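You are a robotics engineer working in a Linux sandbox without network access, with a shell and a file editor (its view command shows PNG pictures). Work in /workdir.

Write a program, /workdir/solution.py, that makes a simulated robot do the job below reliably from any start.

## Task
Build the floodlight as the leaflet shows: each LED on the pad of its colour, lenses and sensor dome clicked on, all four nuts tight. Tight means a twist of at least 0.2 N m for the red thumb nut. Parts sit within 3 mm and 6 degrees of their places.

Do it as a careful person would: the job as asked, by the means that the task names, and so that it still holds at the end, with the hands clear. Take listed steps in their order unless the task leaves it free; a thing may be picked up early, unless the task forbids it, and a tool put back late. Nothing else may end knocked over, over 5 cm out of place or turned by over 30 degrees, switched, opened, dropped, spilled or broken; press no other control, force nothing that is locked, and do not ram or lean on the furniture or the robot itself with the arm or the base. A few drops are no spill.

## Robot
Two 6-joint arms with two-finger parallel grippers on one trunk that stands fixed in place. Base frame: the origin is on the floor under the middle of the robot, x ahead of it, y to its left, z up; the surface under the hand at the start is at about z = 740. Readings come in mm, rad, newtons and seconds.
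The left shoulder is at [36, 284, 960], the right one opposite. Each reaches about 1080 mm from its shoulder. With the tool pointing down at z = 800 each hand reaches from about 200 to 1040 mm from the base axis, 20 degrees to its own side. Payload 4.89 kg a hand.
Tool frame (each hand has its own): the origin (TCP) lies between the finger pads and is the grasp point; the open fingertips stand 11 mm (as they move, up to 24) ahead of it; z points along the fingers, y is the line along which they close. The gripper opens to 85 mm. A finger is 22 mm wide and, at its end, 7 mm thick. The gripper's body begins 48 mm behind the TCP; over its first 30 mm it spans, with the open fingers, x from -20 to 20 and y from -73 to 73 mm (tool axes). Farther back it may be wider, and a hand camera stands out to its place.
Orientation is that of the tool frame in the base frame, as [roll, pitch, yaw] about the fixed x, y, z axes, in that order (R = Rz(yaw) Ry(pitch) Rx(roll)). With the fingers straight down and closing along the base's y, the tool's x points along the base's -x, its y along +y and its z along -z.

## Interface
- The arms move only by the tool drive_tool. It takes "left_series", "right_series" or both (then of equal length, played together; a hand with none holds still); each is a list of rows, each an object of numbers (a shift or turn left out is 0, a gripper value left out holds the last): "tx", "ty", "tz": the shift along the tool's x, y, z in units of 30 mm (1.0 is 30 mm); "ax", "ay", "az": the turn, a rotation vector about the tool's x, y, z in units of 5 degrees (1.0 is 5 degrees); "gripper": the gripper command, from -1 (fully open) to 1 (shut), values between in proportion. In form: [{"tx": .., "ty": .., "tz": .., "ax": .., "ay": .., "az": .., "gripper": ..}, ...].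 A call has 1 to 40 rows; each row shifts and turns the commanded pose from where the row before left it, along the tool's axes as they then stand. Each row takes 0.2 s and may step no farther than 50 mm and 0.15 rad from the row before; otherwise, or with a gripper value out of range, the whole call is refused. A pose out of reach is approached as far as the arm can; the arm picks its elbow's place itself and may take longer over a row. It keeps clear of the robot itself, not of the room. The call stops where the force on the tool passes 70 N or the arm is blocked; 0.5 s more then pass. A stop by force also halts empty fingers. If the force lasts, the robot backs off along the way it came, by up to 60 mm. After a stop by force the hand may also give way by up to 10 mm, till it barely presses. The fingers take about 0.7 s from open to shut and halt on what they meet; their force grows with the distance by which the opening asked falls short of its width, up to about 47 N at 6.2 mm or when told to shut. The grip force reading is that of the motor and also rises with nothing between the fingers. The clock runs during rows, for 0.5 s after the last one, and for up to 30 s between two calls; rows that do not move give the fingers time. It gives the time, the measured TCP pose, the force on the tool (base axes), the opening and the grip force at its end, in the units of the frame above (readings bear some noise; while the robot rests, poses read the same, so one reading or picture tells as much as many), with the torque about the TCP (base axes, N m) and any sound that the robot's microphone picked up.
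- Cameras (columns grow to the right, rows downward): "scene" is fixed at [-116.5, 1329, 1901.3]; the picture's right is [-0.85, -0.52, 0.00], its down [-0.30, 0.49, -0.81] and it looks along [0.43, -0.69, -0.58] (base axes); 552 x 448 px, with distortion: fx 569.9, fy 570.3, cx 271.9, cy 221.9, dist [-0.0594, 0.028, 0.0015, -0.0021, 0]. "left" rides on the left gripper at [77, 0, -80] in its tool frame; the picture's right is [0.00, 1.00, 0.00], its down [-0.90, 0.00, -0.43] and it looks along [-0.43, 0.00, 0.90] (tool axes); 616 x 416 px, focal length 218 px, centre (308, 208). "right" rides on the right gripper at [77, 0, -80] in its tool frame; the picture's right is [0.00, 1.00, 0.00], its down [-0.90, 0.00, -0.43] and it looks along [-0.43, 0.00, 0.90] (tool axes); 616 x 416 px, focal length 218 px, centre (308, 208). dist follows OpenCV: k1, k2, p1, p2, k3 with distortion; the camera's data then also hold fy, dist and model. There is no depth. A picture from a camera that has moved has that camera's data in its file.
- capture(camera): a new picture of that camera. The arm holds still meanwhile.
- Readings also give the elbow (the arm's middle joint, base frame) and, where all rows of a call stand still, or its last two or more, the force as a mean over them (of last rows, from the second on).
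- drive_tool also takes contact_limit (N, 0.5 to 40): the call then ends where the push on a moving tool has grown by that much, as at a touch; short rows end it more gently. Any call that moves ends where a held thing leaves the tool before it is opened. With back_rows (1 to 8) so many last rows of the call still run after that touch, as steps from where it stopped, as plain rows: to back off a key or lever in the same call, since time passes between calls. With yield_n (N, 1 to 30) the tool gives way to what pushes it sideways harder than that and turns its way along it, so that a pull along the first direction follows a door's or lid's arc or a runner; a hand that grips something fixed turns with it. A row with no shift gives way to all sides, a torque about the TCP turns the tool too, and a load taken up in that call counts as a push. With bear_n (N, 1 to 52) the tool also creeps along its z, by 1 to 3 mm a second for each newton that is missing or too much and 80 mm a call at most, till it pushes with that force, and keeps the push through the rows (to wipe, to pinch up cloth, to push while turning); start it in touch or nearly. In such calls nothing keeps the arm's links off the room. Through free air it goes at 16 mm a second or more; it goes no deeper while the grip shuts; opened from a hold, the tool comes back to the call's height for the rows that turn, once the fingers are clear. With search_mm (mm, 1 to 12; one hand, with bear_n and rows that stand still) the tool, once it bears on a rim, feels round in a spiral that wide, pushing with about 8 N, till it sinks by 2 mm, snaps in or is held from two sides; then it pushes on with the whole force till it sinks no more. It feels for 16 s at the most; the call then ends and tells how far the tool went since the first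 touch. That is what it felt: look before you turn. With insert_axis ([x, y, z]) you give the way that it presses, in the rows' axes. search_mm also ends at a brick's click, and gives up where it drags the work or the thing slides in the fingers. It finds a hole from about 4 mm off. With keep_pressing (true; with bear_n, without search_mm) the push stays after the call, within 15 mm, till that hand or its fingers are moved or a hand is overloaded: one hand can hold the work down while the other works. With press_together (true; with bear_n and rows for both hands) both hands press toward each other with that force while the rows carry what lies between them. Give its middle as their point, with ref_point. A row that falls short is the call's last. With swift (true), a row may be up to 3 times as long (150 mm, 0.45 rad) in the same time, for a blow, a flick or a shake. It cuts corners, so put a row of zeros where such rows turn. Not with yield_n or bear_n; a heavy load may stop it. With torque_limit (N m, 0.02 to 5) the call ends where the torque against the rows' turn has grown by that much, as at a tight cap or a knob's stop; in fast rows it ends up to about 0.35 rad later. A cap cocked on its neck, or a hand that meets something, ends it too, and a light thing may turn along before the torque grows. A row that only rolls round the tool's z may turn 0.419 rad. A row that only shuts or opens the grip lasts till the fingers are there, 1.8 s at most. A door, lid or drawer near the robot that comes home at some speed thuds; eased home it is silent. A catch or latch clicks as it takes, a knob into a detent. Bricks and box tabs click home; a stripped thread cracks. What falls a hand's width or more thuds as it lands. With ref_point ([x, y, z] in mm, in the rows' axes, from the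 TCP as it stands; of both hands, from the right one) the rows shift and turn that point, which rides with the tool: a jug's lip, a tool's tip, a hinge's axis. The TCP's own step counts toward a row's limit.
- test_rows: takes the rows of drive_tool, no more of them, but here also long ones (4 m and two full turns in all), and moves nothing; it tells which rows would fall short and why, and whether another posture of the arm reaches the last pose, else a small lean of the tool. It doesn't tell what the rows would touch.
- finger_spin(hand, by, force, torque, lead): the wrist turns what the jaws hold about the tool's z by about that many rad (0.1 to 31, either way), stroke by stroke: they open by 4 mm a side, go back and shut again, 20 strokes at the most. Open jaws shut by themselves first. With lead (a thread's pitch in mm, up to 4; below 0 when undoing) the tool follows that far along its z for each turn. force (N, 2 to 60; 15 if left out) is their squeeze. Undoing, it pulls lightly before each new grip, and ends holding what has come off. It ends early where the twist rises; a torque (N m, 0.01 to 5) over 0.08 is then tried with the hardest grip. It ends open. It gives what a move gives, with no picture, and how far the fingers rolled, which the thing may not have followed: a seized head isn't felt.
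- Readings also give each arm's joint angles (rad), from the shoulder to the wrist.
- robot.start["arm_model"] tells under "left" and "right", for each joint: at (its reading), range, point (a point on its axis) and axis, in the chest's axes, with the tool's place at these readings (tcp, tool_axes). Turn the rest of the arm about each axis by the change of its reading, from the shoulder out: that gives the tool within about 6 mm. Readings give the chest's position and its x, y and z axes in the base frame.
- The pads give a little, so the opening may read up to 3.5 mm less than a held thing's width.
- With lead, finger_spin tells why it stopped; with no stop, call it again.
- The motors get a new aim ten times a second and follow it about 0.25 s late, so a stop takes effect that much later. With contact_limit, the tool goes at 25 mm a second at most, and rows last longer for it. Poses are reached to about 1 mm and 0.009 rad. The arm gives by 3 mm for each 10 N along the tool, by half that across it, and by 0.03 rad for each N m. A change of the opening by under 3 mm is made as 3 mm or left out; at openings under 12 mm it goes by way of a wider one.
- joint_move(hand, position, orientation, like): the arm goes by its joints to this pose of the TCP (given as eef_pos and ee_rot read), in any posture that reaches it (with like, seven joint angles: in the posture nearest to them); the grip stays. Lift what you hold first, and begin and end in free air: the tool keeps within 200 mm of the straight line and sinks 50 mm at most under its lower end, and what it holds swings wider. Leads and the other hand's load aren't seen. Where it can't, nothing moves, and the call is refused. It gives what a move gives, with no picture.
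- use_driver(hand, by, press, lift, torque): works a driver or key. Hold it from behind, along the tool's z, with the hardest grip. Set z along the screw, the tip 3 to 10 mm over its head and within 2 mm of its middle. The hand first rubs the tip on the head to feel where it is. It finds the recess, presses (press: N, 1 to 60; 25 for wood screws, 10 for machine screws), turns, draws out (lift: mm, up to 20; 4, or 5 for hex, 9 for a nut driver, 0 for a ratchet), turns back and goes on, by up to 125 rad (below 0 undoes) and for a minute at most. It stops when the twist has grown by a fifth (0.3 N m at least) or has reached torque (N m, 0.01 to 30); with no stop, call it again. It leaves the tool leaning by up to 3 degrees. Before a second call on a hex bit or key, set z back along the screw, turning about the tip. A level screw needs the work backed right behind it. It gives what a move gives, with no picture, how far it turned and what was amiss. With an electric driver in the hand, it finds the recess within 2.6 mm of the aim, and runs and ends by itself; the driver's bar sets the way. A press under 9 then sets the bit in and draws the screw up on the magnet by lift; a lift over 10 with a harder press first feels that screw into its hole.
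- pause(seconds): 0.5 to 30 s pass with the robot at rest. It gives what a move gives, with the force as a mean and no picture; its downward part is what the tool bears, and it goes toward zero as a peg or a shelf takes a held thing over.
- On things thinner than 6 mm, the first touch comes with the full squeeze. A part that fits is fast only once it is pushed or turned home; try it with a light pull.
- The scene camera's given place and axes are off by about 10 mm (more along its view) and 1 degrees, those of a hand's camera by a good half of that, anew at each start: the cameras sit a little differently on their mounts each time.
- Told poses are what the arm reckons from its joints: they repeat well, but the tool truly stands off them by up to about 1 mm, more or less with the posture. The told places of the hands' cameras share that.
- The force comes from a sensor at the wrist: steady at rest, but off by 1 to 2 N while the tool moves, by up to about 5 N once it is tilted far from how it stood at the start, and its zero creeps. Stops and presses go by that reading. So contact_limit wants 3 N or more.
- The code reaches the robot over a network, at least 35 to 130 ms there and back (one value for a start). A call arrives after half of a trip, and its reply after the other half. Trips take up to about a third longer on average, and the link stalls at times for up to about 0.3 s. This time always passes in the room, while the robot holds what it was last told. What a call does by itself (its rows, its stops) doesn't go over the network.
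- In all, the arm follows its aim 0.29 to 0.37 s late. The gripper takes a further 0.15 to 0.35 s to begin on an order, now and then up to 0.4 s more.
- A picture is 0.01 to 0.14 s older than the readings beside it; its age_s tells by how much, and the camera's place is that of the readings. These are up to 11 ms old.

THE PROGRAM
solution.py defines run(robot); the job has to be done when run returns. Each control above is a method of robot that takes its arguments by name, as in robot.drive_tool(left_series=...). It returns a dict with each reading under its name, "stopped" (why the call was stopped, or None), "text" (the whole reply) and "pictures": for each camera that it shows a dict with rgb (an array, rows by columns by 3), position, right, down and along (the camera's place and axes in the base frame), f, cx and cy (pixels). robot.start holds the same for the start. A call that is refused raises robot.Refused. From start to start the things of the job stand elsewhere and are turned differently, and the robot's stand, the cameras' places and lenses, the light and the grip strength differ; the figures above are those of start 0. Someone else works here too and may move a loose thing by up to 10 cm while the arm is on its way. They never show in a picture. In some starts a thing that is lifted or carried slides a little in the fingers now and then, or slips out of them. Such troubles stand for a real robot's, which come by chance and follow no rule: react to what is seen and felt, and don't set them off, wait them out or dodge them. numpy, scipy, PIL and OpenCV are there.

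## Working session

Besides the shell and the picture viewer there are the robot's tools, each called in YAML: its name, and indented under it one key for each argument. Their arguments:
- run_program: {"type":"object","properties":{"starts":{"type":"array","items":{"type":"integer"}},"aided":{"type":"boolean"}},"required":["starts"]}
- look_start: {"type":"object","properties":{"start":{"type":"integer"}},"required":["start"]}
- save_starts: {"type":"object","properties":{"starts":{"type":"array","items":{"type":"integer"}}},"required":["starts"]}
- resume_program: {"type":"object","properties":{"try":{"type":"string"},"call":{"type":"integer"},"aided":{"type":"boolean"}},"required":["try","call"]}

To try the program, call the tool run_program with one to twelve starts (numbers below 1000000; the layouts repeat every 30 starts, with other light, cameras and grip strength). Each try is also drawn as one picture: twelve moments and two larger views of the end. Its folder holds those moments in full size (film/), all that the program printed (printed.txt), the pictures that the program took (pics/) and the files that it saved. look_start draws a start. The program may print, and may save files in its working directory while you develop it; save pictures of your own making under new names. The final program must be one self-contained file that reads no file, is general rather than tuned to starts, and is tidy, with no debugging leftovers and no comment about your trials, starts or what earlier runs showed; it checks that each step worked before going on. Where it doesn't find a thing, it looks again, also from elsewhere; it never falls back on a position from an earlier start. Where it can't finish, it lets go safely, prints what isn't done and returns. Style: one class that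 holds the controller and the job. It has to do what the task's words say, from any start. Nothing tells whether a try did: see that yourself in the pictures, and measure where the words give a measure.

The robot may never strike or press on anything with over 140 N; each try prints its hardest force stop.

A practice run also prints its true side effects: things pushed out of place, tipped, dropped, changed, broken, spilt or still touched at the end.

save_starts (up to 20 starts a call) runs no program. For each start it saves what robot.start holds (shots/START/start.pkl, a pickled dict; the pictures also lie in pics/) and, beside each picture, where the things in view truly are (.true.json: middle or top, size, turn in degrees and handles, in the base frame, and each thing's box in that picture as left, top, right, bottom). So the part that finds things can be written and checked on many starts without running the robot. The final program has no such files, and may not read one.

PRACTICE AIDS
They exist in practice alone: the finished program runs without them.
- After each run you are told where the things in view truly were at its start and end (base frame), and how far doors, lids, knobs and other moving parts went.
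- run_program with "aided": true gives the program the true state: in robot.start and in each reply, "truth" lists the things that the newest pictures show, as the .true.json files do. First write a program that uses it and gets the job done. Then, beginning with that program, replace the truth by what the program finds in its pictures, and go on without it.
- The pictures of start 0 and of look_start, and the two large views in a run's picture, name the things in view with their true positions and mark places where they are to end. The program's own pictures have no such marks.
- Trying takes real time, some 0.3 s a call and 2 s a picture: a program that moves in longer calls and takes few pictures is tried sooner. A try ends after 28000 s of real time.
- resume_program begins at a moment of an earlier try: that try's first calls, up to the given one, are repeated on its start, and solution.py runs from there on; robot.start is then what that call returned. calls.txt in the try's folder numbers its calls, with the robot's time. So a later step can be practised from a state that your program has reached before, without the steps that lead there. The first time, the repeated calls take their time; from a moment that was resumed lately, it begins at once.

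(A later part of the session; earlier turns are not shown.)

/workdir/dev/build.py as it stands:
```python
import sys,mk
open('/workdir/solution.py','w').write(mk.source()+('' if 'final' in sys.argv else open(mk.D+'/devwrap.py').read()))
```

```bash
cd /workdir/dev && wc -l p*.py devwrap.py build.py && cat p1.py
```

```text
  372 p1.py
  187 p1_head.py
  120 p2.py
  172 p3.py
  197 p4.py
  278 p5.py
  268 p6.py
   58 devwrap.py
    2 build.py
 1654 total
"""Builds the floodlight of the leaflet with two arms and their hand cameras.

Lengths are in mm, angles in rad. A part's place is the middle of its underside.
A pose of the tool is (x, y, z, yaw, lean); the line along which the fingers close stays level.
"""
from types import SimpleNamespace as Record

import cv2
import numpy as np
from scipy.ndimage import maximum_filter1d, uniform_filter1d
from scipy.optimize import least_squares
from scipy.spatial.transform import Rotation

SIDE = {"left": 1.0, "right": -1.0}
UP = np.array([0.0, 0.0, 1.0])
CORNERS = np.array([(-1.0, -1.0), (1.0, -1.0), (1.0, 1.0), (-1.0, 1.0)])
QUARTER = np.pi / 2

# The base, with heights over the table.
PLATE_HALF, PLATE_TOP, LIP_INSIDE = 85.0, 30.0, 76.5
PAD_PITCH, PAD_HALF = 36.0, 16.0
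STUD_PITCH, STUD_TOP, THREAD_TOP, THREAD_PITCH = 68.0, 92.0, 86.3, 1.0
LEAFLET_WIDTH, LEAFLET_DEPTH, LEAFLET_SLOPE = 420.0, 150.0, np.tan(np.radians(60))


# ---------------------------------------------------------------- geometry

def turn(vector):
    return Rotation.from_rotvec(vector).as_matrix()


def about_z(angle):
    return turn(np.multiply.outer(angle, UP))


def wrap(angle, period=2 * np.pi):
    return (angle + period / 2) % period - period / 2


def unit(vectors):
    return vectors / np.linalg.norm(vectors, axis=-1, keepdims=True)


def tool_axes(yaw, lean):
    """Fingers down; a positive lean swings them away from the camera's side."""
    return about_z(yaw) @ turn(np.multiply.outer(lean, [0.0, -1.0, 0.0])) @ np.diag([-1.0, 1.0, -1.0])


def tip_length(opening):
    """How far the fingertips stand ahead of the TCP."""
    return np.sqrt(53.7 ** 2 - (opening / 2 - 7.0) ** 2) - 29.4


def ring(radius, *heights, middle=(0.0, 0.0)):
    angles = np.arange(48) * np.pi / 24
    circle = middle + radius * np.c_[np.cos(angles), np.sin(angles)]
    return np.array([(x, y, z) for z in heights for x, y in circle])


def square(half, *heights):
    return np.array([(x, y, z) for z in heights for x, y in CORNERS * half])


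def box(xs, ys, zs):
    return np.array([(x, y, z) for x in xs for y in ys for z in zs], float)


def axes_of(thing):
    """A thing stands upright at its yaw, unless it is a stray with axes of its own."""
    return thing.axes if hasattr(thing, "axes") else about_z(thing.yaw)


def placed(points, thing):
    """Points of a thing's own frame in the robot's frame."""
    return thing.place + points @ axes_of(thing).T


def changed(record, **changes):
    return Record(**{**vars(record), **changes})


# ---------------------------------------------------------------- the parts

def led(colour):
    tint, other = ("bluer", "redder") if colour == "cool" else ("redder", "bluer")
    return Record(count=2, half=18.0, square=True, height=12.0, width=36.0, waist=6.0, tips=5.5, probe=14.0,
                  level=12.0, zones=[(colour, 13, 17.5), ("not " + colour, 28, 32)],
                  edges=[(square(18.3, 7, 12), colour)], seated=[(square(18, 11), tint), (ring(12, 11), other)],
                  looks=colour, patches=[(square(18, 0, 4), 0), (square(18, 4, 12), 1), (ring(11, 12), 0)],
                  tilts=(0, 90, 180))


WINDOWS = [ring(22, 3, middle=middle) for middle in CORNERS * PAD_PITCH]
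WALLS = [box((-84, 84), (81, 84), (0, 46)) @ about_z(k * QUARTER) for k in range(4)]
DOME = np.r_[ring(15, 0, 14), ring(13.8, 18), ring(11.3, 21.7), ring(8, 24)]
RIM = [(ring(25, 25, 32), "light"), (ring(22.5, 32), "dark")]

# half, square, height: the outline. width, waist, tips: what the fingers hold, its height and that of their tips.
# probe: the opening with which the fingertips feel the top. zones: what lies how far from the middle
# as seen from above at the level. edges: convex bodies, each with the shade that is stronger inside.
# patches: convex bodies from the bottom up that have the part's looks (1) or not (0).
# tilts: the angles, in degrees, at which it comes to rest on the table.
KINDS = {
    "shell": Record(count=1, half=84.0, square=True, height=46.0, width=3.0, waist=32.0, tips=28.0, probe=0.0,
                    level=46.0, zones=[("dark", 81, 84), ("not dark", 0, 45), ("not dark", 104, 110)],
                    edges=[(square(84, 0, 46), "slate")],
                    looks="dark", patches=[(wall, 1) for wall in WALLS], tilts=(0,)),
    "front": Record(count=1, half=86.0, square=True, height=17.0, width=20.0, waist=10.0, tips=5.0, probe=0.0,
                    level=3.0, zones=[("dark", 62, 84), ("not dark", 22, 50), ("not dark", 90, 96)],
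                    edges=[(square(86, 0, 3), "dark")] + [(window, "light") for window in WINDOWS],
                    looks="dark", patches=[(square(86, 0, 3), 1), (ring(10, 3, 17), 0)] + [(w, 0) for w in WINDOWS],
                    tilts=(0,)),
    "cool": led("cool"),
    "warm": led("warm"),
    "nut": Record(count=4, half=13.0, square=False, height=14.0, width=26.0, waist=9.5, tips=3.5, probe=10.0,
                  level=11.0, zones=[("red", 4, 11), ("not red", 19, 24)],
                  edges=[(ring(12.1, 5, 14), "red"), (ring(3.2, 14), "dark")],
                  looks="red", patches=[(ring(7, 0, 5), 1), (ring(12.5, 5, 14), 1)], tilts=(0, 90, 180)),
    "lens": Record(count=4, half=25.0, square=False, height=11.0, width=50.0, waist=7.0, tips=4.0, probe=38.0,
                   level=11.0, zones=[("dark", 20, 24), ("not dark", 0, 14), ("not dark", 30, 34)],
                   edges=[(ring(24.8, 3, 11), "dark")],
                   looks="dark", patches=[(ring(17, 5), 0), (ring(22, 0, 3), 1), (ring(25, 3, 11), 1), (ring(17, 5), 0)],
                   tilts=(0, 90, 180)),
    "reflector": Record(count=4, half=25.0, square=False, height=32.0, width=50.0, waist=28.5, tips=22.0, probe=38.0,
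                        level=32.0, zones=[("grey", 12, 23), ("not dark", 12, 23), ("not grey", 31, 36)],
                        edges=RIM, seated=RIM + 2 * [(ring(8, 4), "dark")],
                        looks="shiny", patches=[(ring(11.5, 0, 7), 1), (np.r_[ring(11.5, 7), ring(25, 25, 32)], 1)],
                        tilts=(0, 61.6, 180)),
    "dome": Record(count=1, half=15.0, square=False, height=24.0, width=30.0, waist=7.0, tips=4.0, probe=0.0,
                   level=16.0, zones=[("white", 0, 11), ("not grey", 21, 26)],
                   edges=[(DOME, "light")], looks="white", patches=[(DOME, 1)], tilts=(0, 90, 180)),
}


# seat: the height of a fitted part. entry: how much higher it has to be to move sideways.
# loose: the most by which it is higher once it has found its way in, but is not yet made fast.
SEATS = {
    "cool": Record(seat=30.0, entry=9.0, loose=1.3),
    "warm": Record(seat=30.0, entry=9.0, loose=1.3),
    "reflector": Record(seat=35.0, entry=12.0, loose=2.0),
    "lens": Record(seat=64.0, entry=8.0, loose=2.2),
    "shell": Record(seat=30.0, entry=70.0, loose=3.5),
    "front": Record(seat=76.0, entry=23.0, loose=3.0),
    "nut": Record(seat=79.7, entry=17.0, loose=8.0),
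    "dome": Record(seat=80.5, entry=17.0, loose=3.0),
}
CLICKING, LARGE = ("lens", "dome"), ("shell", "front")


def moved(edges, middle, height=0.0):
    return [(body + [*middle, height], name) for body, name in edges]


def seated_edges(name):
    """The edges of a part as it looks on the base."""
    return getattr(KINDS[name], "seated", KINDS[name].edges)


def fitted_edges(name):
    return moved(seated_edges(name), (0, 0), SEATS[name].seat)


def leaflet_steps(pads):
    """The steps of the leaflet, each a list of slots; 'under' is what an empty slot looks like."""
    def slots(names, middles, unders):
        return [Record(kind=name, middle=np.array(middle), under=under, done=False)
                for name, middle, under in zip(names, middles, unders)]

    stacks, studs = CORNERS * PAD_PITCH, CORNERS * STUD_PITCH
    stud = [(ring(3, 80, STUD_TOP - 0.5), "light")]
    return [slots(pads, stacks, [[(square(PAD_HALF, PLATE_TOP), colour)] for colour in pads]),
            slots(["reflector"] * 4, stacks, [fitted_edges(colour) for colour in pads]),
            slots(["lens"] * 4, stacks, [fitted_edges("reflector")] * 4),
            slots(["shell"], [(0, 0)], [sum((moved(fitted_edges("lens"), m) for m in stacks), [])]),
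            slots(["front"], [(0, 0)], [sum((moved(stud, m) for m in studs), [])]),
            slots(["nut"] * 4, studs, [stud] * 4),
            slots(["dome"], [(0, 0)], [[(ring(9.8, 90.5, 92.7), "light")]])]


def bodies(part):
    """Convex pieces that make up a part."""
    kind = KINDS[part.kind]
    if part.kind == "shell":
        return WALLS
    if part.kind == "front":
        return [square(kind.half, 0, 3), ring(10, 3, kind.height)]
    return [(square if kind.square else ring)(kind.half, 0, kind.height)]


def surface(name):
    return np.concatenate([patch for patch, _ in KINDS[name].patches])


def is_stray(part):
    return hasattr(part, "axes")


def base_bodies():
    return [square(PLATE_HALF, 0, PLATE_TOP + 5)] + [ring(3, PLATE_TOP, STUD_TOP, middle=m)
                                                     for m in CORNERS * STUD_PITCH]


def leaflet_body(leaflet, table):
    foot = box([leaflet.x], leaflet.ys, [table])
    return np.r_[foot, foot + [LEAFLET_DEPTH, 0, 0], foot + [LEAFLET_DEPTH, 0, LEAFLET_DEPTH * LEAFLET_SLOPE]]


# ---------------------------------------------------------------- pictures

def gripper_bodies(opening):
    """Convex pieces of the gripper that its camera sees, in tool axes."""
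    tip, half = tip_length(opening), opening / 2
    pieces = [box((-20, 20), (-30, 30), (-46, -80))]
    for s in (-1, 1):
        pieces.append(box((-11, 11), (s * half, s * (half + 7.5)), (tip, tip - 38)))
        pieces.append(box((-8, 8), (s * half, s * (half + 14)), (tip - 6, tip - 38)))
        pieces.append(np.r_[box((-17, 17), (s * (half - 1), s * (half + 27)), (tip - 37, tip - 48)),
                            box((-20, 20), (s * 5, s * 78), (-62, -80))])
    return pieces


def make_view(picture, hand, tcp, axes, opening):
    """A hand camera's picture, its colours divided by the table's."""
    told = np.array([picture["right"], picture["down"], picture["along"]], float).T
    rgb = picture["rgb"].astype(np.float32)
    r, g, b = rgb[:240:2, ::2].reshape(-1, 3).T
    beige = (r > 0.93 * g) & (r < 1.45 * g) & (b < 0.93 * g) & (b > 0.6 * g) & (g > 50)
    table = np.median(np.c_[r, g, b][beige] if beige.sum() > 500 else rgb.reshape(-1, 3), axis=0)
    return Record(colour=(rgb / table).astype(np.float32), told_axes=Rotation.from_matrix(told).as_matrix(),
                  told_place=np.array(picture["position"], float), focal=picture["f"],
                  centre=np.array([picture["cx"] - 0.5, picture["cy"] - 0.5]),
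                  hand=hand, tcp=tcp, tool=axes, opening=opening)


def camera_pose(view, mount):
    """True axes and place of a camera, given the error of its mount."""
    return view.told_axes @ turn(mount[3:]), view.told_place + view.told_axes @ mount[:3]


def project(view, points):
    local = (points - view.place) @ view.axes
    return local[..., :2] / np.maximum(local[..., 2:], 1.0) * view.focal + view.centre


def paint_out(view, points, grow=2):
    """Marks the pixels behind a convex body as useless."""
    hull = cv2.convexHull(np.round(project(view, points)).astype(np.int32))
    cv2.fillConvexPoly(view.clear, hull, 0)
    cv2.polylines(view.clear, [hull], True, 0, 2 * grow + 1)


def masked(views, pieces):
    """Copies of views in which convex bodies are painted out."""
    views = [changed(view, clear=view.clear.copy()) for view in views]
    for view in views:
        for piece in pieces:
            paint_out(view, piece)
    return views


def register(view, mount, grow=2):
    """Gives a view its true camera pose and the mask of what the gripper hides."""
    view.axes, view.place = camera_pose(view, mount)
    view.clear = np.ones(view.colour.shape[:2], np.uint8)
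    for piece in gripper_bodies(view.opening):
        paint_out(view, view.tcp + piece @ view.tool.T, grow)
    return view


def flatten(view, xs, ys, height):
    """The view laid on a level plane, and where that is valid."""
    grid = np.stack([*np.meshgrid(xs, ys, indexing="ij"), np.full((len(xs), len(ys)), height)], -1)
    u, v = np.moveaxis(project(view, grid).astype(np.float32), -1, 0)
    colour = cv2.remap(view.colour, u, v, cv2.INTER_LINEAR, borderMode=cv2.BORDER_REPLICATE)
    return colour, cv2.remap(view.clear, u, v, cv2.INTER_NEAREST) > 0


def shade(colour, name):
    """How strongly each pixel has the named shade."""
    r, g, b = np.moveaxis(colour, -1, 0)
    if name in ("light", "dark"):
        return np.log(b + 0.3) * (0.5 if name == "light" else -0.5)
    if name == "slate":
        return 1.5 * shade(colour, "cool") - 0.5 * np.log(r + 0.3)
    if name in ("bluer", "redder"):
        return (b - r) * (0.35 if name == "bluer" else -0.35)
    return {"cool": b - r, "warm": r - b, "red": r - g}[name] / (r + g + b + 0.3)


def has(colour, name):
    """Which pixels belong to the named class."""
    if name.startswith("not "):
        return ~has(colour, name[4:])
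    r, g, b = np.moveaxis(colour, -1, 0)
    cool = shade(colour, "cool")
    return {"cool": lambda: cool > 0.2,
            "warm": lambda: (cool < -0.17) & (g > 0.45 * r),
            "red": lambda: (g < 0.45 * r) & (r > 0.3),
            "dark": lambda: (np.maximum(r, b) < 0.6) & (g > 0.6 * r),
            "grey": lambda: (cool > 0.028) & (cool < 0.2),
            "white": lambda: (cool > 0.028) & (cool < 0.2) & (b > 1.0),
            "shiny": lambda: cv2.blur(np.abs(cv2.Laplacian(np.log(b + 0.3), cv2.CV_32F)), (5, 5)) > 0.12,
            "table": lambda: (np.abs(cool) < 0.028) & (g > 0.5)}[name]()


# ---------------------------------------------------------------- calibration on the base's pads

def pad_middles(base):
    return placed(np.c_[CORNERS * PAD_PITCH, np.full(4, PLATE_TOP)], base)


def find_pads(view, middle, span):
    """The best square of two warm and two cool pads near a place on the table."""
    step = 2.0
    xs, ys = (np.arange(c - span - 70, c + span + 70, step) for c in middle[:2])
    colour, valid = flatten(view, xs, ys, middle[2] + PLATE_TOP)
    tint = cv2.blur(shade(colour, "warm") * valid, (15, 15))
    best = Record(score=0.0)
    for yaw in np.radians(np.arange(-45, 45, 5)):
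        shifts = np.round(CORNERS * PAD_PITCH @ about_z(yaw)[:2, :2].T / step).astype(int)
        pads = np.sort([np.roll(tint, -shift, (0, 1)) for shift in shifts], axis=0)
        score = np.minimum(-pads[1], pads[2])
        i, j = np.unravel_index(score.argmax(), score.shape)
        if score[i, j] > best.score:
            best = Record(score=score[i, j], place=np.array([xs[i], ys[j], middle[2]]), yaw=yaw)
    return best if best.score > 0.15 else None


def sight_pads(view, base):
    """(index, pixel, warm) for each pad that a view shows whole."""
    step, sightings = 0.5, []
    offsets = np.arange(-40, 40.1, step)
    for index, (x, y, z) in enumerate(pad_middles(base)):
        colour, valid = flatten(view, x + offsets, y + offsets, z)
        tint = colour[..., 0] - colour[..., 2]
        inner, outer = np.median(tint[70:91, 70:91]), np.median(tint)
        _, labels, stats, middles = cv2.connectedComponentsWithStats(
            ((tint - (inner + outer) / 2) * np.sign(inner - outer) > 0).astype(np.uint8))
        blob = labels[80, 80]
        whole = valid[cv2.dilate((labels == blob).astype(np.uint8), np.ones((7, 7))) > 0].all()
        if blob and whole and abs(np.sqrt(stats[blob, 4]) * step - 2 * PAD_HALF) < 2.5:
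            dy, dx = offsets[0] + middles[blob] * step
            sightings.append((index, project(view, np.array([x + dx, y + dy, z])), inner > outer))
    return sightings


def calibrate(views, base, table=None):
    """Error of a camera's mount and the base's pose, from its pads as seen from several sides."""
    def misses(v):
        pads = pad_middles(Record(place=v[6:9], yaw=v[9]))
        out = [v[:3] / 60, v[3:6] * 10, [0.0 if table is None else (v[8] - table) * 5]]
        for view, sightings in zip(views, seen):
            view.axes, view.place = camera_pose(view, v[:6])
            out += [project(view, pads[index]) - pixel for index, pixel, _ in sightings]
        return np.concatenate(out)

    values = np.r_[np.zeros(6), base.place, base.yaw]
    seen = []
    for view in views:
        guess = find_pads(register(view, values[:6], 12), base.place, 50)
        if guess:
            guess.yaw = base.yaw
        seen.append(sight_pads(view, guess) if guess else [])
    for _ in range(3):
        fit = least_squares(misses, values, loss="soft_l1", f_scale=0.3, x_scale="jac")
        values = fit.x
        base = Record(place=values[6:9], yaw=values[9], mount=values[:6])
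        seen = [sight_pads(register(view, base.mount), base) for view in views]
    votes = [sum(1 if warm else -1 for i, _, warm in sum(seen, []) if i == index) for index in range(4)]
    base.pads = ["warm" if vote > 0 else "cool" for vote in votes]
    sound = sum(len(s) >= 2 for s in seen) >= 5 and np.percentile(np.abs(fit.fun), 90) < 0.6
    return base if sound and base.pads.count("warm") == 2 else None
```

```bash
cd /workdir/dev && cat p2.py p3.py
```

```text
# ---------------------------------------------------------------- fitting outlines

SOUND_MATCH = 0.4


def smooth_shade(view, name):
    return cv2.GaussianBlur(shade(view.colour, name), (0, 0), 0.6)


def outlines(views, edges, thing):
    """Points along the outlines that each view should show of a thing, with their normals there."""
    traces = []
    for view in views:
        for body, name in edges:
            pixels = project(view, placed(body, thing))
            order = cv2.convexHull(pixels.astype(np.float32), returnPoints=False)[:, 0]
            order = np.r_[order, order[0]]
            steps = np.diff(pixels[order], axis=0)
            run = np.r_[0, np.cumsum(np.linalg.norm(steps, axis=1))]
            stops = np.linspace(0, run[-1], int(np.clip(run[-1] / 2, 12, 120)) + 2)[1:-1]
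            points = np.array([np.interp(stops, run, column) for column in body[order].T]).T
            normals = unit(steps[np.searchsorted(run, stops) - 1])[:, ::-1] * [1, -1]
            traces.append(Record(view=view, points=points, normals=normals, name=name,
                                 picture=smooth_shade(view, name)))
    return traces


def contrast(trace, pixels, reach=0.8):
    """How much stronger the shade is inside the outline than outside, and where that can be seen."""
    def read(image, at, how):
        return cv2.remap(image, at.astype(np.float32), None, how)

    inside, outside = (read(trace.picture, pixels + s * trace.normals, cv2.INTER_CUBIC) for s in (-reach, reach))
    return inside - outside, read(trace.view.clear, pixels, cv2.INTER_NEAREST) > 0


def search(views, edges, guess, span, swing):
    """The best match on a grid of shifts and turns round a guess, then on a finer grid round that match."""
    traces = outlines(views, edges, guess)
    for trace in traces:
        depth = (placed(trace.points, guess) - trace.view.place) @ trace.view.axes[:, 2]
        trace.scale = trace.view.focal / np.maximum(depth, 50)[:, None]
    radius = max(np.linalg.norm(body[:, :2], axis=1).max() for body, _ in edges)
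    step = max(span / 20, min(1 / np.mean([trace.scale.mean() for trace in traces]), 1.0))
    best = guess
    for _ in range(2):
        offsets = np.arange(-np.ceil(span / step), np.ceil(span / step) + 1) * step
        shifts = box(offsets, offsets, [0.0])
        turns = np.ceil(swing * radius / (1.5 * step))
        matches = []
        for yaw in best.yaw + np.arange(-turns, turns + 1) * swing / max(turns, 1):
            total = seen = 0
            for trace in traces:
                points = placed(trace.points, Record(place=best.place, yaw=yaw)) + shifts[:, None]
                strength, valid = contrast(trace, project(trace.view, points), 0.6 + 0.7 * step * trace.scale)
                total, seen = total + (np.tanh(strength / 0.12) * valid).sum(1), seen + valid.sum(1)
            score = total / np.maximum(seen, 0.7 * seen.max() + 1)
            matches.append(Record(score=score.max(), place=best.place + shifts[score.argmax()], yaw=yaw))
        best = max(matches, key=lambda match: match.score)
        span, swing, step = 1.5 * step, min(swing, 2 * step / radius), step / 3
    return best


def fit(views, edges, guess, span, swing=0.0):
    """The level pose near a guess, at its height, in which a thing's outlines match the views.

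    The score is the share of the outlines in sight that is matched by an edge.
    """
    def pose(v):
        return Record(place=np.array([v[0], v[1], guess.place[2]]), yaw=v[2])

    def misses(v):
        return np.concatenate([((project(t.view, placed(t.points, pose(v))) - t.found) * t.normals).sum(1) * t.weight
                               for t in traces] + [(v - start) * [0.1, 0.1, 1 if swing else 1e4]])

    coarse = search(views, edges, guess, span, swing)
    values = start = np.r_[coarse.place[:2], coarse.yaw]
    traces = outlines(views, edges, coarse)
    for width in (2.0, 1.5, 1.5):
        offsets = np.arange(-width, width + 0.01, 0.125)
        for trace in traces:
            pixels = project(trace.view, placed(trace.points, pose(values)))
            strength, valid = contrast(trace, pixels + offsets[:, None, None] * trace.normals)
            peak = strength.argmax(0)
            trace.found, trace.valid = pixels + offsets[peak, None] * trace.normals, valid.all(0)
            inner = (peak > 0) & (peak < len(offsets) - 1)
            trace.weight = np.clip(strength.max(0) / 0.06, 0, 1) * trace.valid * inner
        values = least_squares(misses, values, loss="cauchy", f_scale=0.5, x_scale="jac").x
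    weight, valid = (np.concatenate([getattr(t, name) for t in traces]) for name in ("weight", "valid"))
    matched = (weight > 0.4) & (np.abs(misses(values)[:len(weight)]) < 0.8 * weight)
    found = pose(values)
    found.score = matched.sum() / max(valid.sum(), 0.35 * len(valid))
    return found


def drift(before, after, part):
    """By how many pixels the outlines of a held part have moved between two views."""
    lags, shifts = np.arange(-12, 12.01, 0.25), []
    for trace in outlines([before], KINDS[part.kind].edges, part):
        pixels = project(before, placed(trace.points, part)) + lags[:, None, None] * trace.normals
        old, valid = contrast(trace, pixels)
        trace.picture = smooth_shade(after, trace.name)
        old, new = (np.tanh(np.abs(edge) / 0.12) * valid for edge in (old, contrast(trace, pixels)[0]))
        core = old[32:-32] - old[32:-32].mean(0)
        match = np.array([(core * new[k:k + len(core)]).sum(0) for k in range(65)])
        match = uniform_filter1d(match, match.shape[1] // 6, axis=1, mode="wrap")
        shifts += list(np.abs(lags[16 + match.argmax(0)])[valid[44:53].all(0)])
    return np.median(shifts)


def steepest(views, place, count):
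    """The views that show a place from most nearly above."""
    def slant(view):
        u, v = np.round(project(view, place)).astype(int)
        shown = 20 < u < view.clear.shape[1] - 20 and 15 < v < view.clear.shape[0] - 15 and view.clear[v, u]
        return np.linalg.norm(view.place - place) ** 2 / (view.place[2] - place[2]) + (0 if shown else 1e5)

    return sorted(views, key=slant)[:count]


# ---------------------------------------------------------------- finding things on the table

MAP_STEP = 2.0
MAP_XS, MAP_YS = np.arange(200, 1250, MAP_STEP), np.arange(-760, 760, MAP_STEP)


def mosaic(views, height):
    """All views laid on one level plane, the steepest counting most; what none shows looks like table."""
    total, weights = np.full((len(MAP_XS), len(MAP_YS), 3), 1e-5, np.float32), 1e-5
    for view in views:
        colour, valid = flatten(view, MAP_XS, MAP_YS, height)
        aside = np.add.outer((MAP_XS - view.place[0]) ** 2, (MAP_YS - view.place[1]) ** 2)
        weight = (valid / (1 + aside / (view.place[2] - height) ** 2) ** 6).astype(np.float32)[..., None]
        total, weights = total + colour * weight, weights + weight
    return total / weights, weights[..., 0] > 2e-4


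def on_table(room, margin):
    return np.outer((MAP_XS > room.xs[0] + margin) & (MAP_XS < room.xs[1] - margin),
                    (MAP_YS > room.ys[0] + margin) & (MAP_YS < room.ys[1] - margin))


def find_room(views, table):
    """The table's bounds and the foot of the leaflet that stands on it."""
    colour, seen = mosaic(views, table + 3)
    colour = cv2.blur(colour, (3, 3))
    bare = cv2.morphologyEx((has(colour, "table") & seen).astype(np.uint8), cv2.MORPH_OPEN, np.ones((9, 9)))
    xs, ys = MAP_XS[bare.sum(1) * MAP_STEP > 250], MAP_YS[bare.sum(0) * MAP_STEP > 250]
    if len(xs) < 100 or len(ys) < 100:
        return None
    room = Record(table=table, xs=(xs[0], xs[-1]), ys=(ys[0], ys[-1]))
    paper = (has(colour, "white") & on_table(room, 20)).astype(np.uint8)
    _, labels, stats, _ = cv2.connectedComponentsWithStats(cv2.morphologyEx(paper, cv2.MORPH_OPEN, np.ones((3, 3))))
    wide = [k for k in range(1, len(stats)) if stats[k, cv2.CC_STAT_WIDTH] * MAP_STEP > 300]
    if not wide:
        return None
    rows, columns = np.nonzero(labels == max(wide, key=lambda k: stats[k, cv2.CC_STAT_AREA]))
    foot = np.nonzero(np.bincount(rows) * MAP_STEP > 120)[0][0]
    ys = MAP_YS[columns[(rows >= foot) & (rows < foot + 45)]]
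    room.leaflet = Record(x=MAP_XS[foot], ys=(min(ys.min(), ys.max() - LEAFLET_WIDTH),
                                              max(ys.max(), ys.min() + LEAFLET_WIDTH)))
    return room


def candidates(name, colour, room):
    """Places on a mosaic that look like a kind of part, the best first."""
    kind = KINDS[name]
    large = name in LARGE
    cells = np.ceil(kind.zones[-1][2] * (1.42 if large else 1) / MAP_STEP)
    offsets = np.arange(-cells, cells + 1) * MAP_STEP
    grid = np.stack(np.meshgrid(offsets, offsets, indexing="ij"), -1)
    yaws = np.radians(np.arange(0, 90, 4.5)) if large else [0.0]
    classes = [has(colour, zone[0]).astype(np.float32) for zone in kind.zones]
    scores = []
    for yaw in yaws:
        distance = np.linalg.norm(grid @ about_z(yaw)[:2, :2], np.inf if large else 2, axis=-1)
        masks = [((distance >= inner) & (distance <= outer)).astype(np.float32) for _, inner, outer in kind.zones]
        scores.append(np.prod([cv2.filter2D(c, -1, m / m.sum()) for c, m in zip(classes, masks)], axis=0))
    score = np.max(scores, axis=0) * on_table(room, 12)
    for _ in range(kind.count + 4):
        i, j = np.unravel_index(score.argmax(), score.shape)
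        if score[i, j] < (0.35 if large else 0.5):
            return
        yield Record(place=np.array([MAP_XS[i], MAP_YS[j], room.table]), score=score[i, j],
                     yaw=yaws[np.argmax([s[i, j] for s in scores])])
        cv2.circle(score, (int(j), int(i)), int(1.7 * kind.half / MAP_STEP), 0, -1)


def find_parts(views, room, base, names):
    """The parts of these kinds that stand upright on the table."""
    views = masked(views, [placed(body, base) for body in base_bodies()] + [leaflet_body(room.leaflet, room.table)])
    parts = []
    for name in names:
        kind, found = KINDS[name], []
        for guess in candidates(name, mosaic(views, room.table + kind.level)[0], room):
            best = steepest(views, guess.place + UP * kind.level, 3)
            swing = 0.0 if not kind.square else 0.15 if name in LARGE else QUARTER / 2
            part = fit(best, kind.edges, guess, 32 if name == "shell" else 10, swing)
            if part.score + guess.score > 1.1:
                found.append(changed(part, kind=name))
                views = masked(views, [placed(body, part) for body in bodies(found[-1])])
            if len(found) == kind.count:
                break
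        parts += found
    return parts


# ---------------------------------------------------------------- finding a part that may lie in any way

def as_evidence(views, name):
    """Views whose pixels say for (1) or against (-1) a kind of part, or nothing (0)."""
    return [changed(view, colour=(2 * has(view.colour, KINDS[name].looks) - 1).astype(np.float32) * view.clear)
            for view in views]


def blobs(views, name, xs, ys, table):
    """The middles of the few spots in space that most views show in the looks of a part."""
    size = int(2 * KINDS[name].half / MAP_STEP) | 1
    heights = table + np.arange(6, STUD_TOP + 25, 8)
    votes = []
    for height in heights:
        laid = [flatten(view, xs, ys, height) for view in views]
        share = sum((looks > 0) & valid for looks, valid in laid) / (sum(valid for _, valid in laid) + 1.0)
        votes.append(cv2.blur(share ** 2, (size, size)))
    best, level = np.max(votes, axis=0), np.argmax(votes, axis=0)
    for _ in range(3):
        i, j = np.unravel_index(best.argmax(), best.shape)
        if best[i, j] > 0.01:
            yield np.array([xs[i], ys[j], heights[level[i, j]]])
        cv2.circle(best, (int(j), int(i)), size, 0, -1)


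def agreement(views, part):
    """The evidence that a part's patches cover, and how many pixels in sight they cover."""
    patches = [(placed(patch, part), value) for patch, value in KINDS[part.kind].patches]
    total = area = 0
    for view in views:
        hulls = [(cv2.convexHull((16 * project(view, patch)).astype(np.int32)), value) for patch, value in patches]
        left, top, wide, high = np.array(cv2.boundingRect(np.concatenate([hull for hull, _ in hulls]))) // 16
        left, top, right, bottom = np.maximum([left, top, left + wide + 2, top + high + 2], 0)
        evidence = view.colour[top:bottom, left:right]
        if evidence.size:
            cover = np.zeros(evidence.shape, np.float32)
            for hull, value in hulls[::1 if (view.place - part.place) @ part.axes[:, 2] > 0 else -1]:
                cv2.fillConvexPoly(cover, hull - 16 * np.int32([left, top]), value, shift=4)
            cover *= evidence
            total, area = total + cover.sum(), area + np.count_nonzero(cover)
    return total, area


def posed(name, middle, axes, table=None):
    """A stray part with this middle and these axes; given the table, let down on it."""
    place = middle - axes[:, 2] * KINDS[name].height / 2
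    if table is not None:
        place[2] = table - (surface(name) @ axes[2]).min()
    return Record(kind=name, place=place, axes=axes, middle=place + axes[:, 2] * KINDS[name].height / 2)


def anneal(views, starts, table, random):
    """The pose that agrees best, by random steps from ever fewer starts. On a table they keep their tilt."""
    half = KINDS[starts[0].kind].half
    ranked = [(agreement(views, part)[0], part) for part in starts]
    for keep, steps, reach in ((12, 20, 2 + half / 6), (4, 60, 3.0), (1, 120, 1.0)):
        ranked = sorted(ranked, key=lambda entry: -entry[0])[:keep]
        for index, (score, part) in enumerate(ranked):
            for step in random.normal(size=(steps, 6)) * (random.random((steps, 6)) < 0.5) * reach:
                swing = step[3:] / half * (1 if table is None else UP)
                trial = posed(part.kind, part.middle + step[:3], turn(swing) @ part.axes, table)
                trial_score = agreement(views, trial)[0]
                if trial_score > score:
                    score, part = trial_score, trial
            ranked[index] = score, part
    total, area = agreement(views, ranked[0][1])
    return changed(ranked[0][1], score=total, share=total / (area + 1))


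def find_stray(views, name, spots, table):
    """The pose of a part that lies in any way near one of some spots; a resting pose is preferred."""
    random = np.random.default_rng(0)
    yaws = np.radians(np.arange(0, 360, 20))

    def starts(tilts, support):
        return [posed(name, spot, about_z(yaw) @ turn([0, np.radians(tilt), 0]), support)
                for spot in spots for tilt in tilts for yaw in yaws]

    resting = max((changed(anneal(views, starts([tilt], table), table, random), tilt=tilt)
                   for tilt in KINDS[name].tilts), key=lambda part: part.score)
    tilts = (0, 15, 30) if name in LARGE else (0, 30, 60, 90, 120, 180)
    free = anneal(views, starts(tilts, None) + [resting], None, random)
    return resting if resting.score > 0.93 * free.score else changed(free, tilt=None)
```

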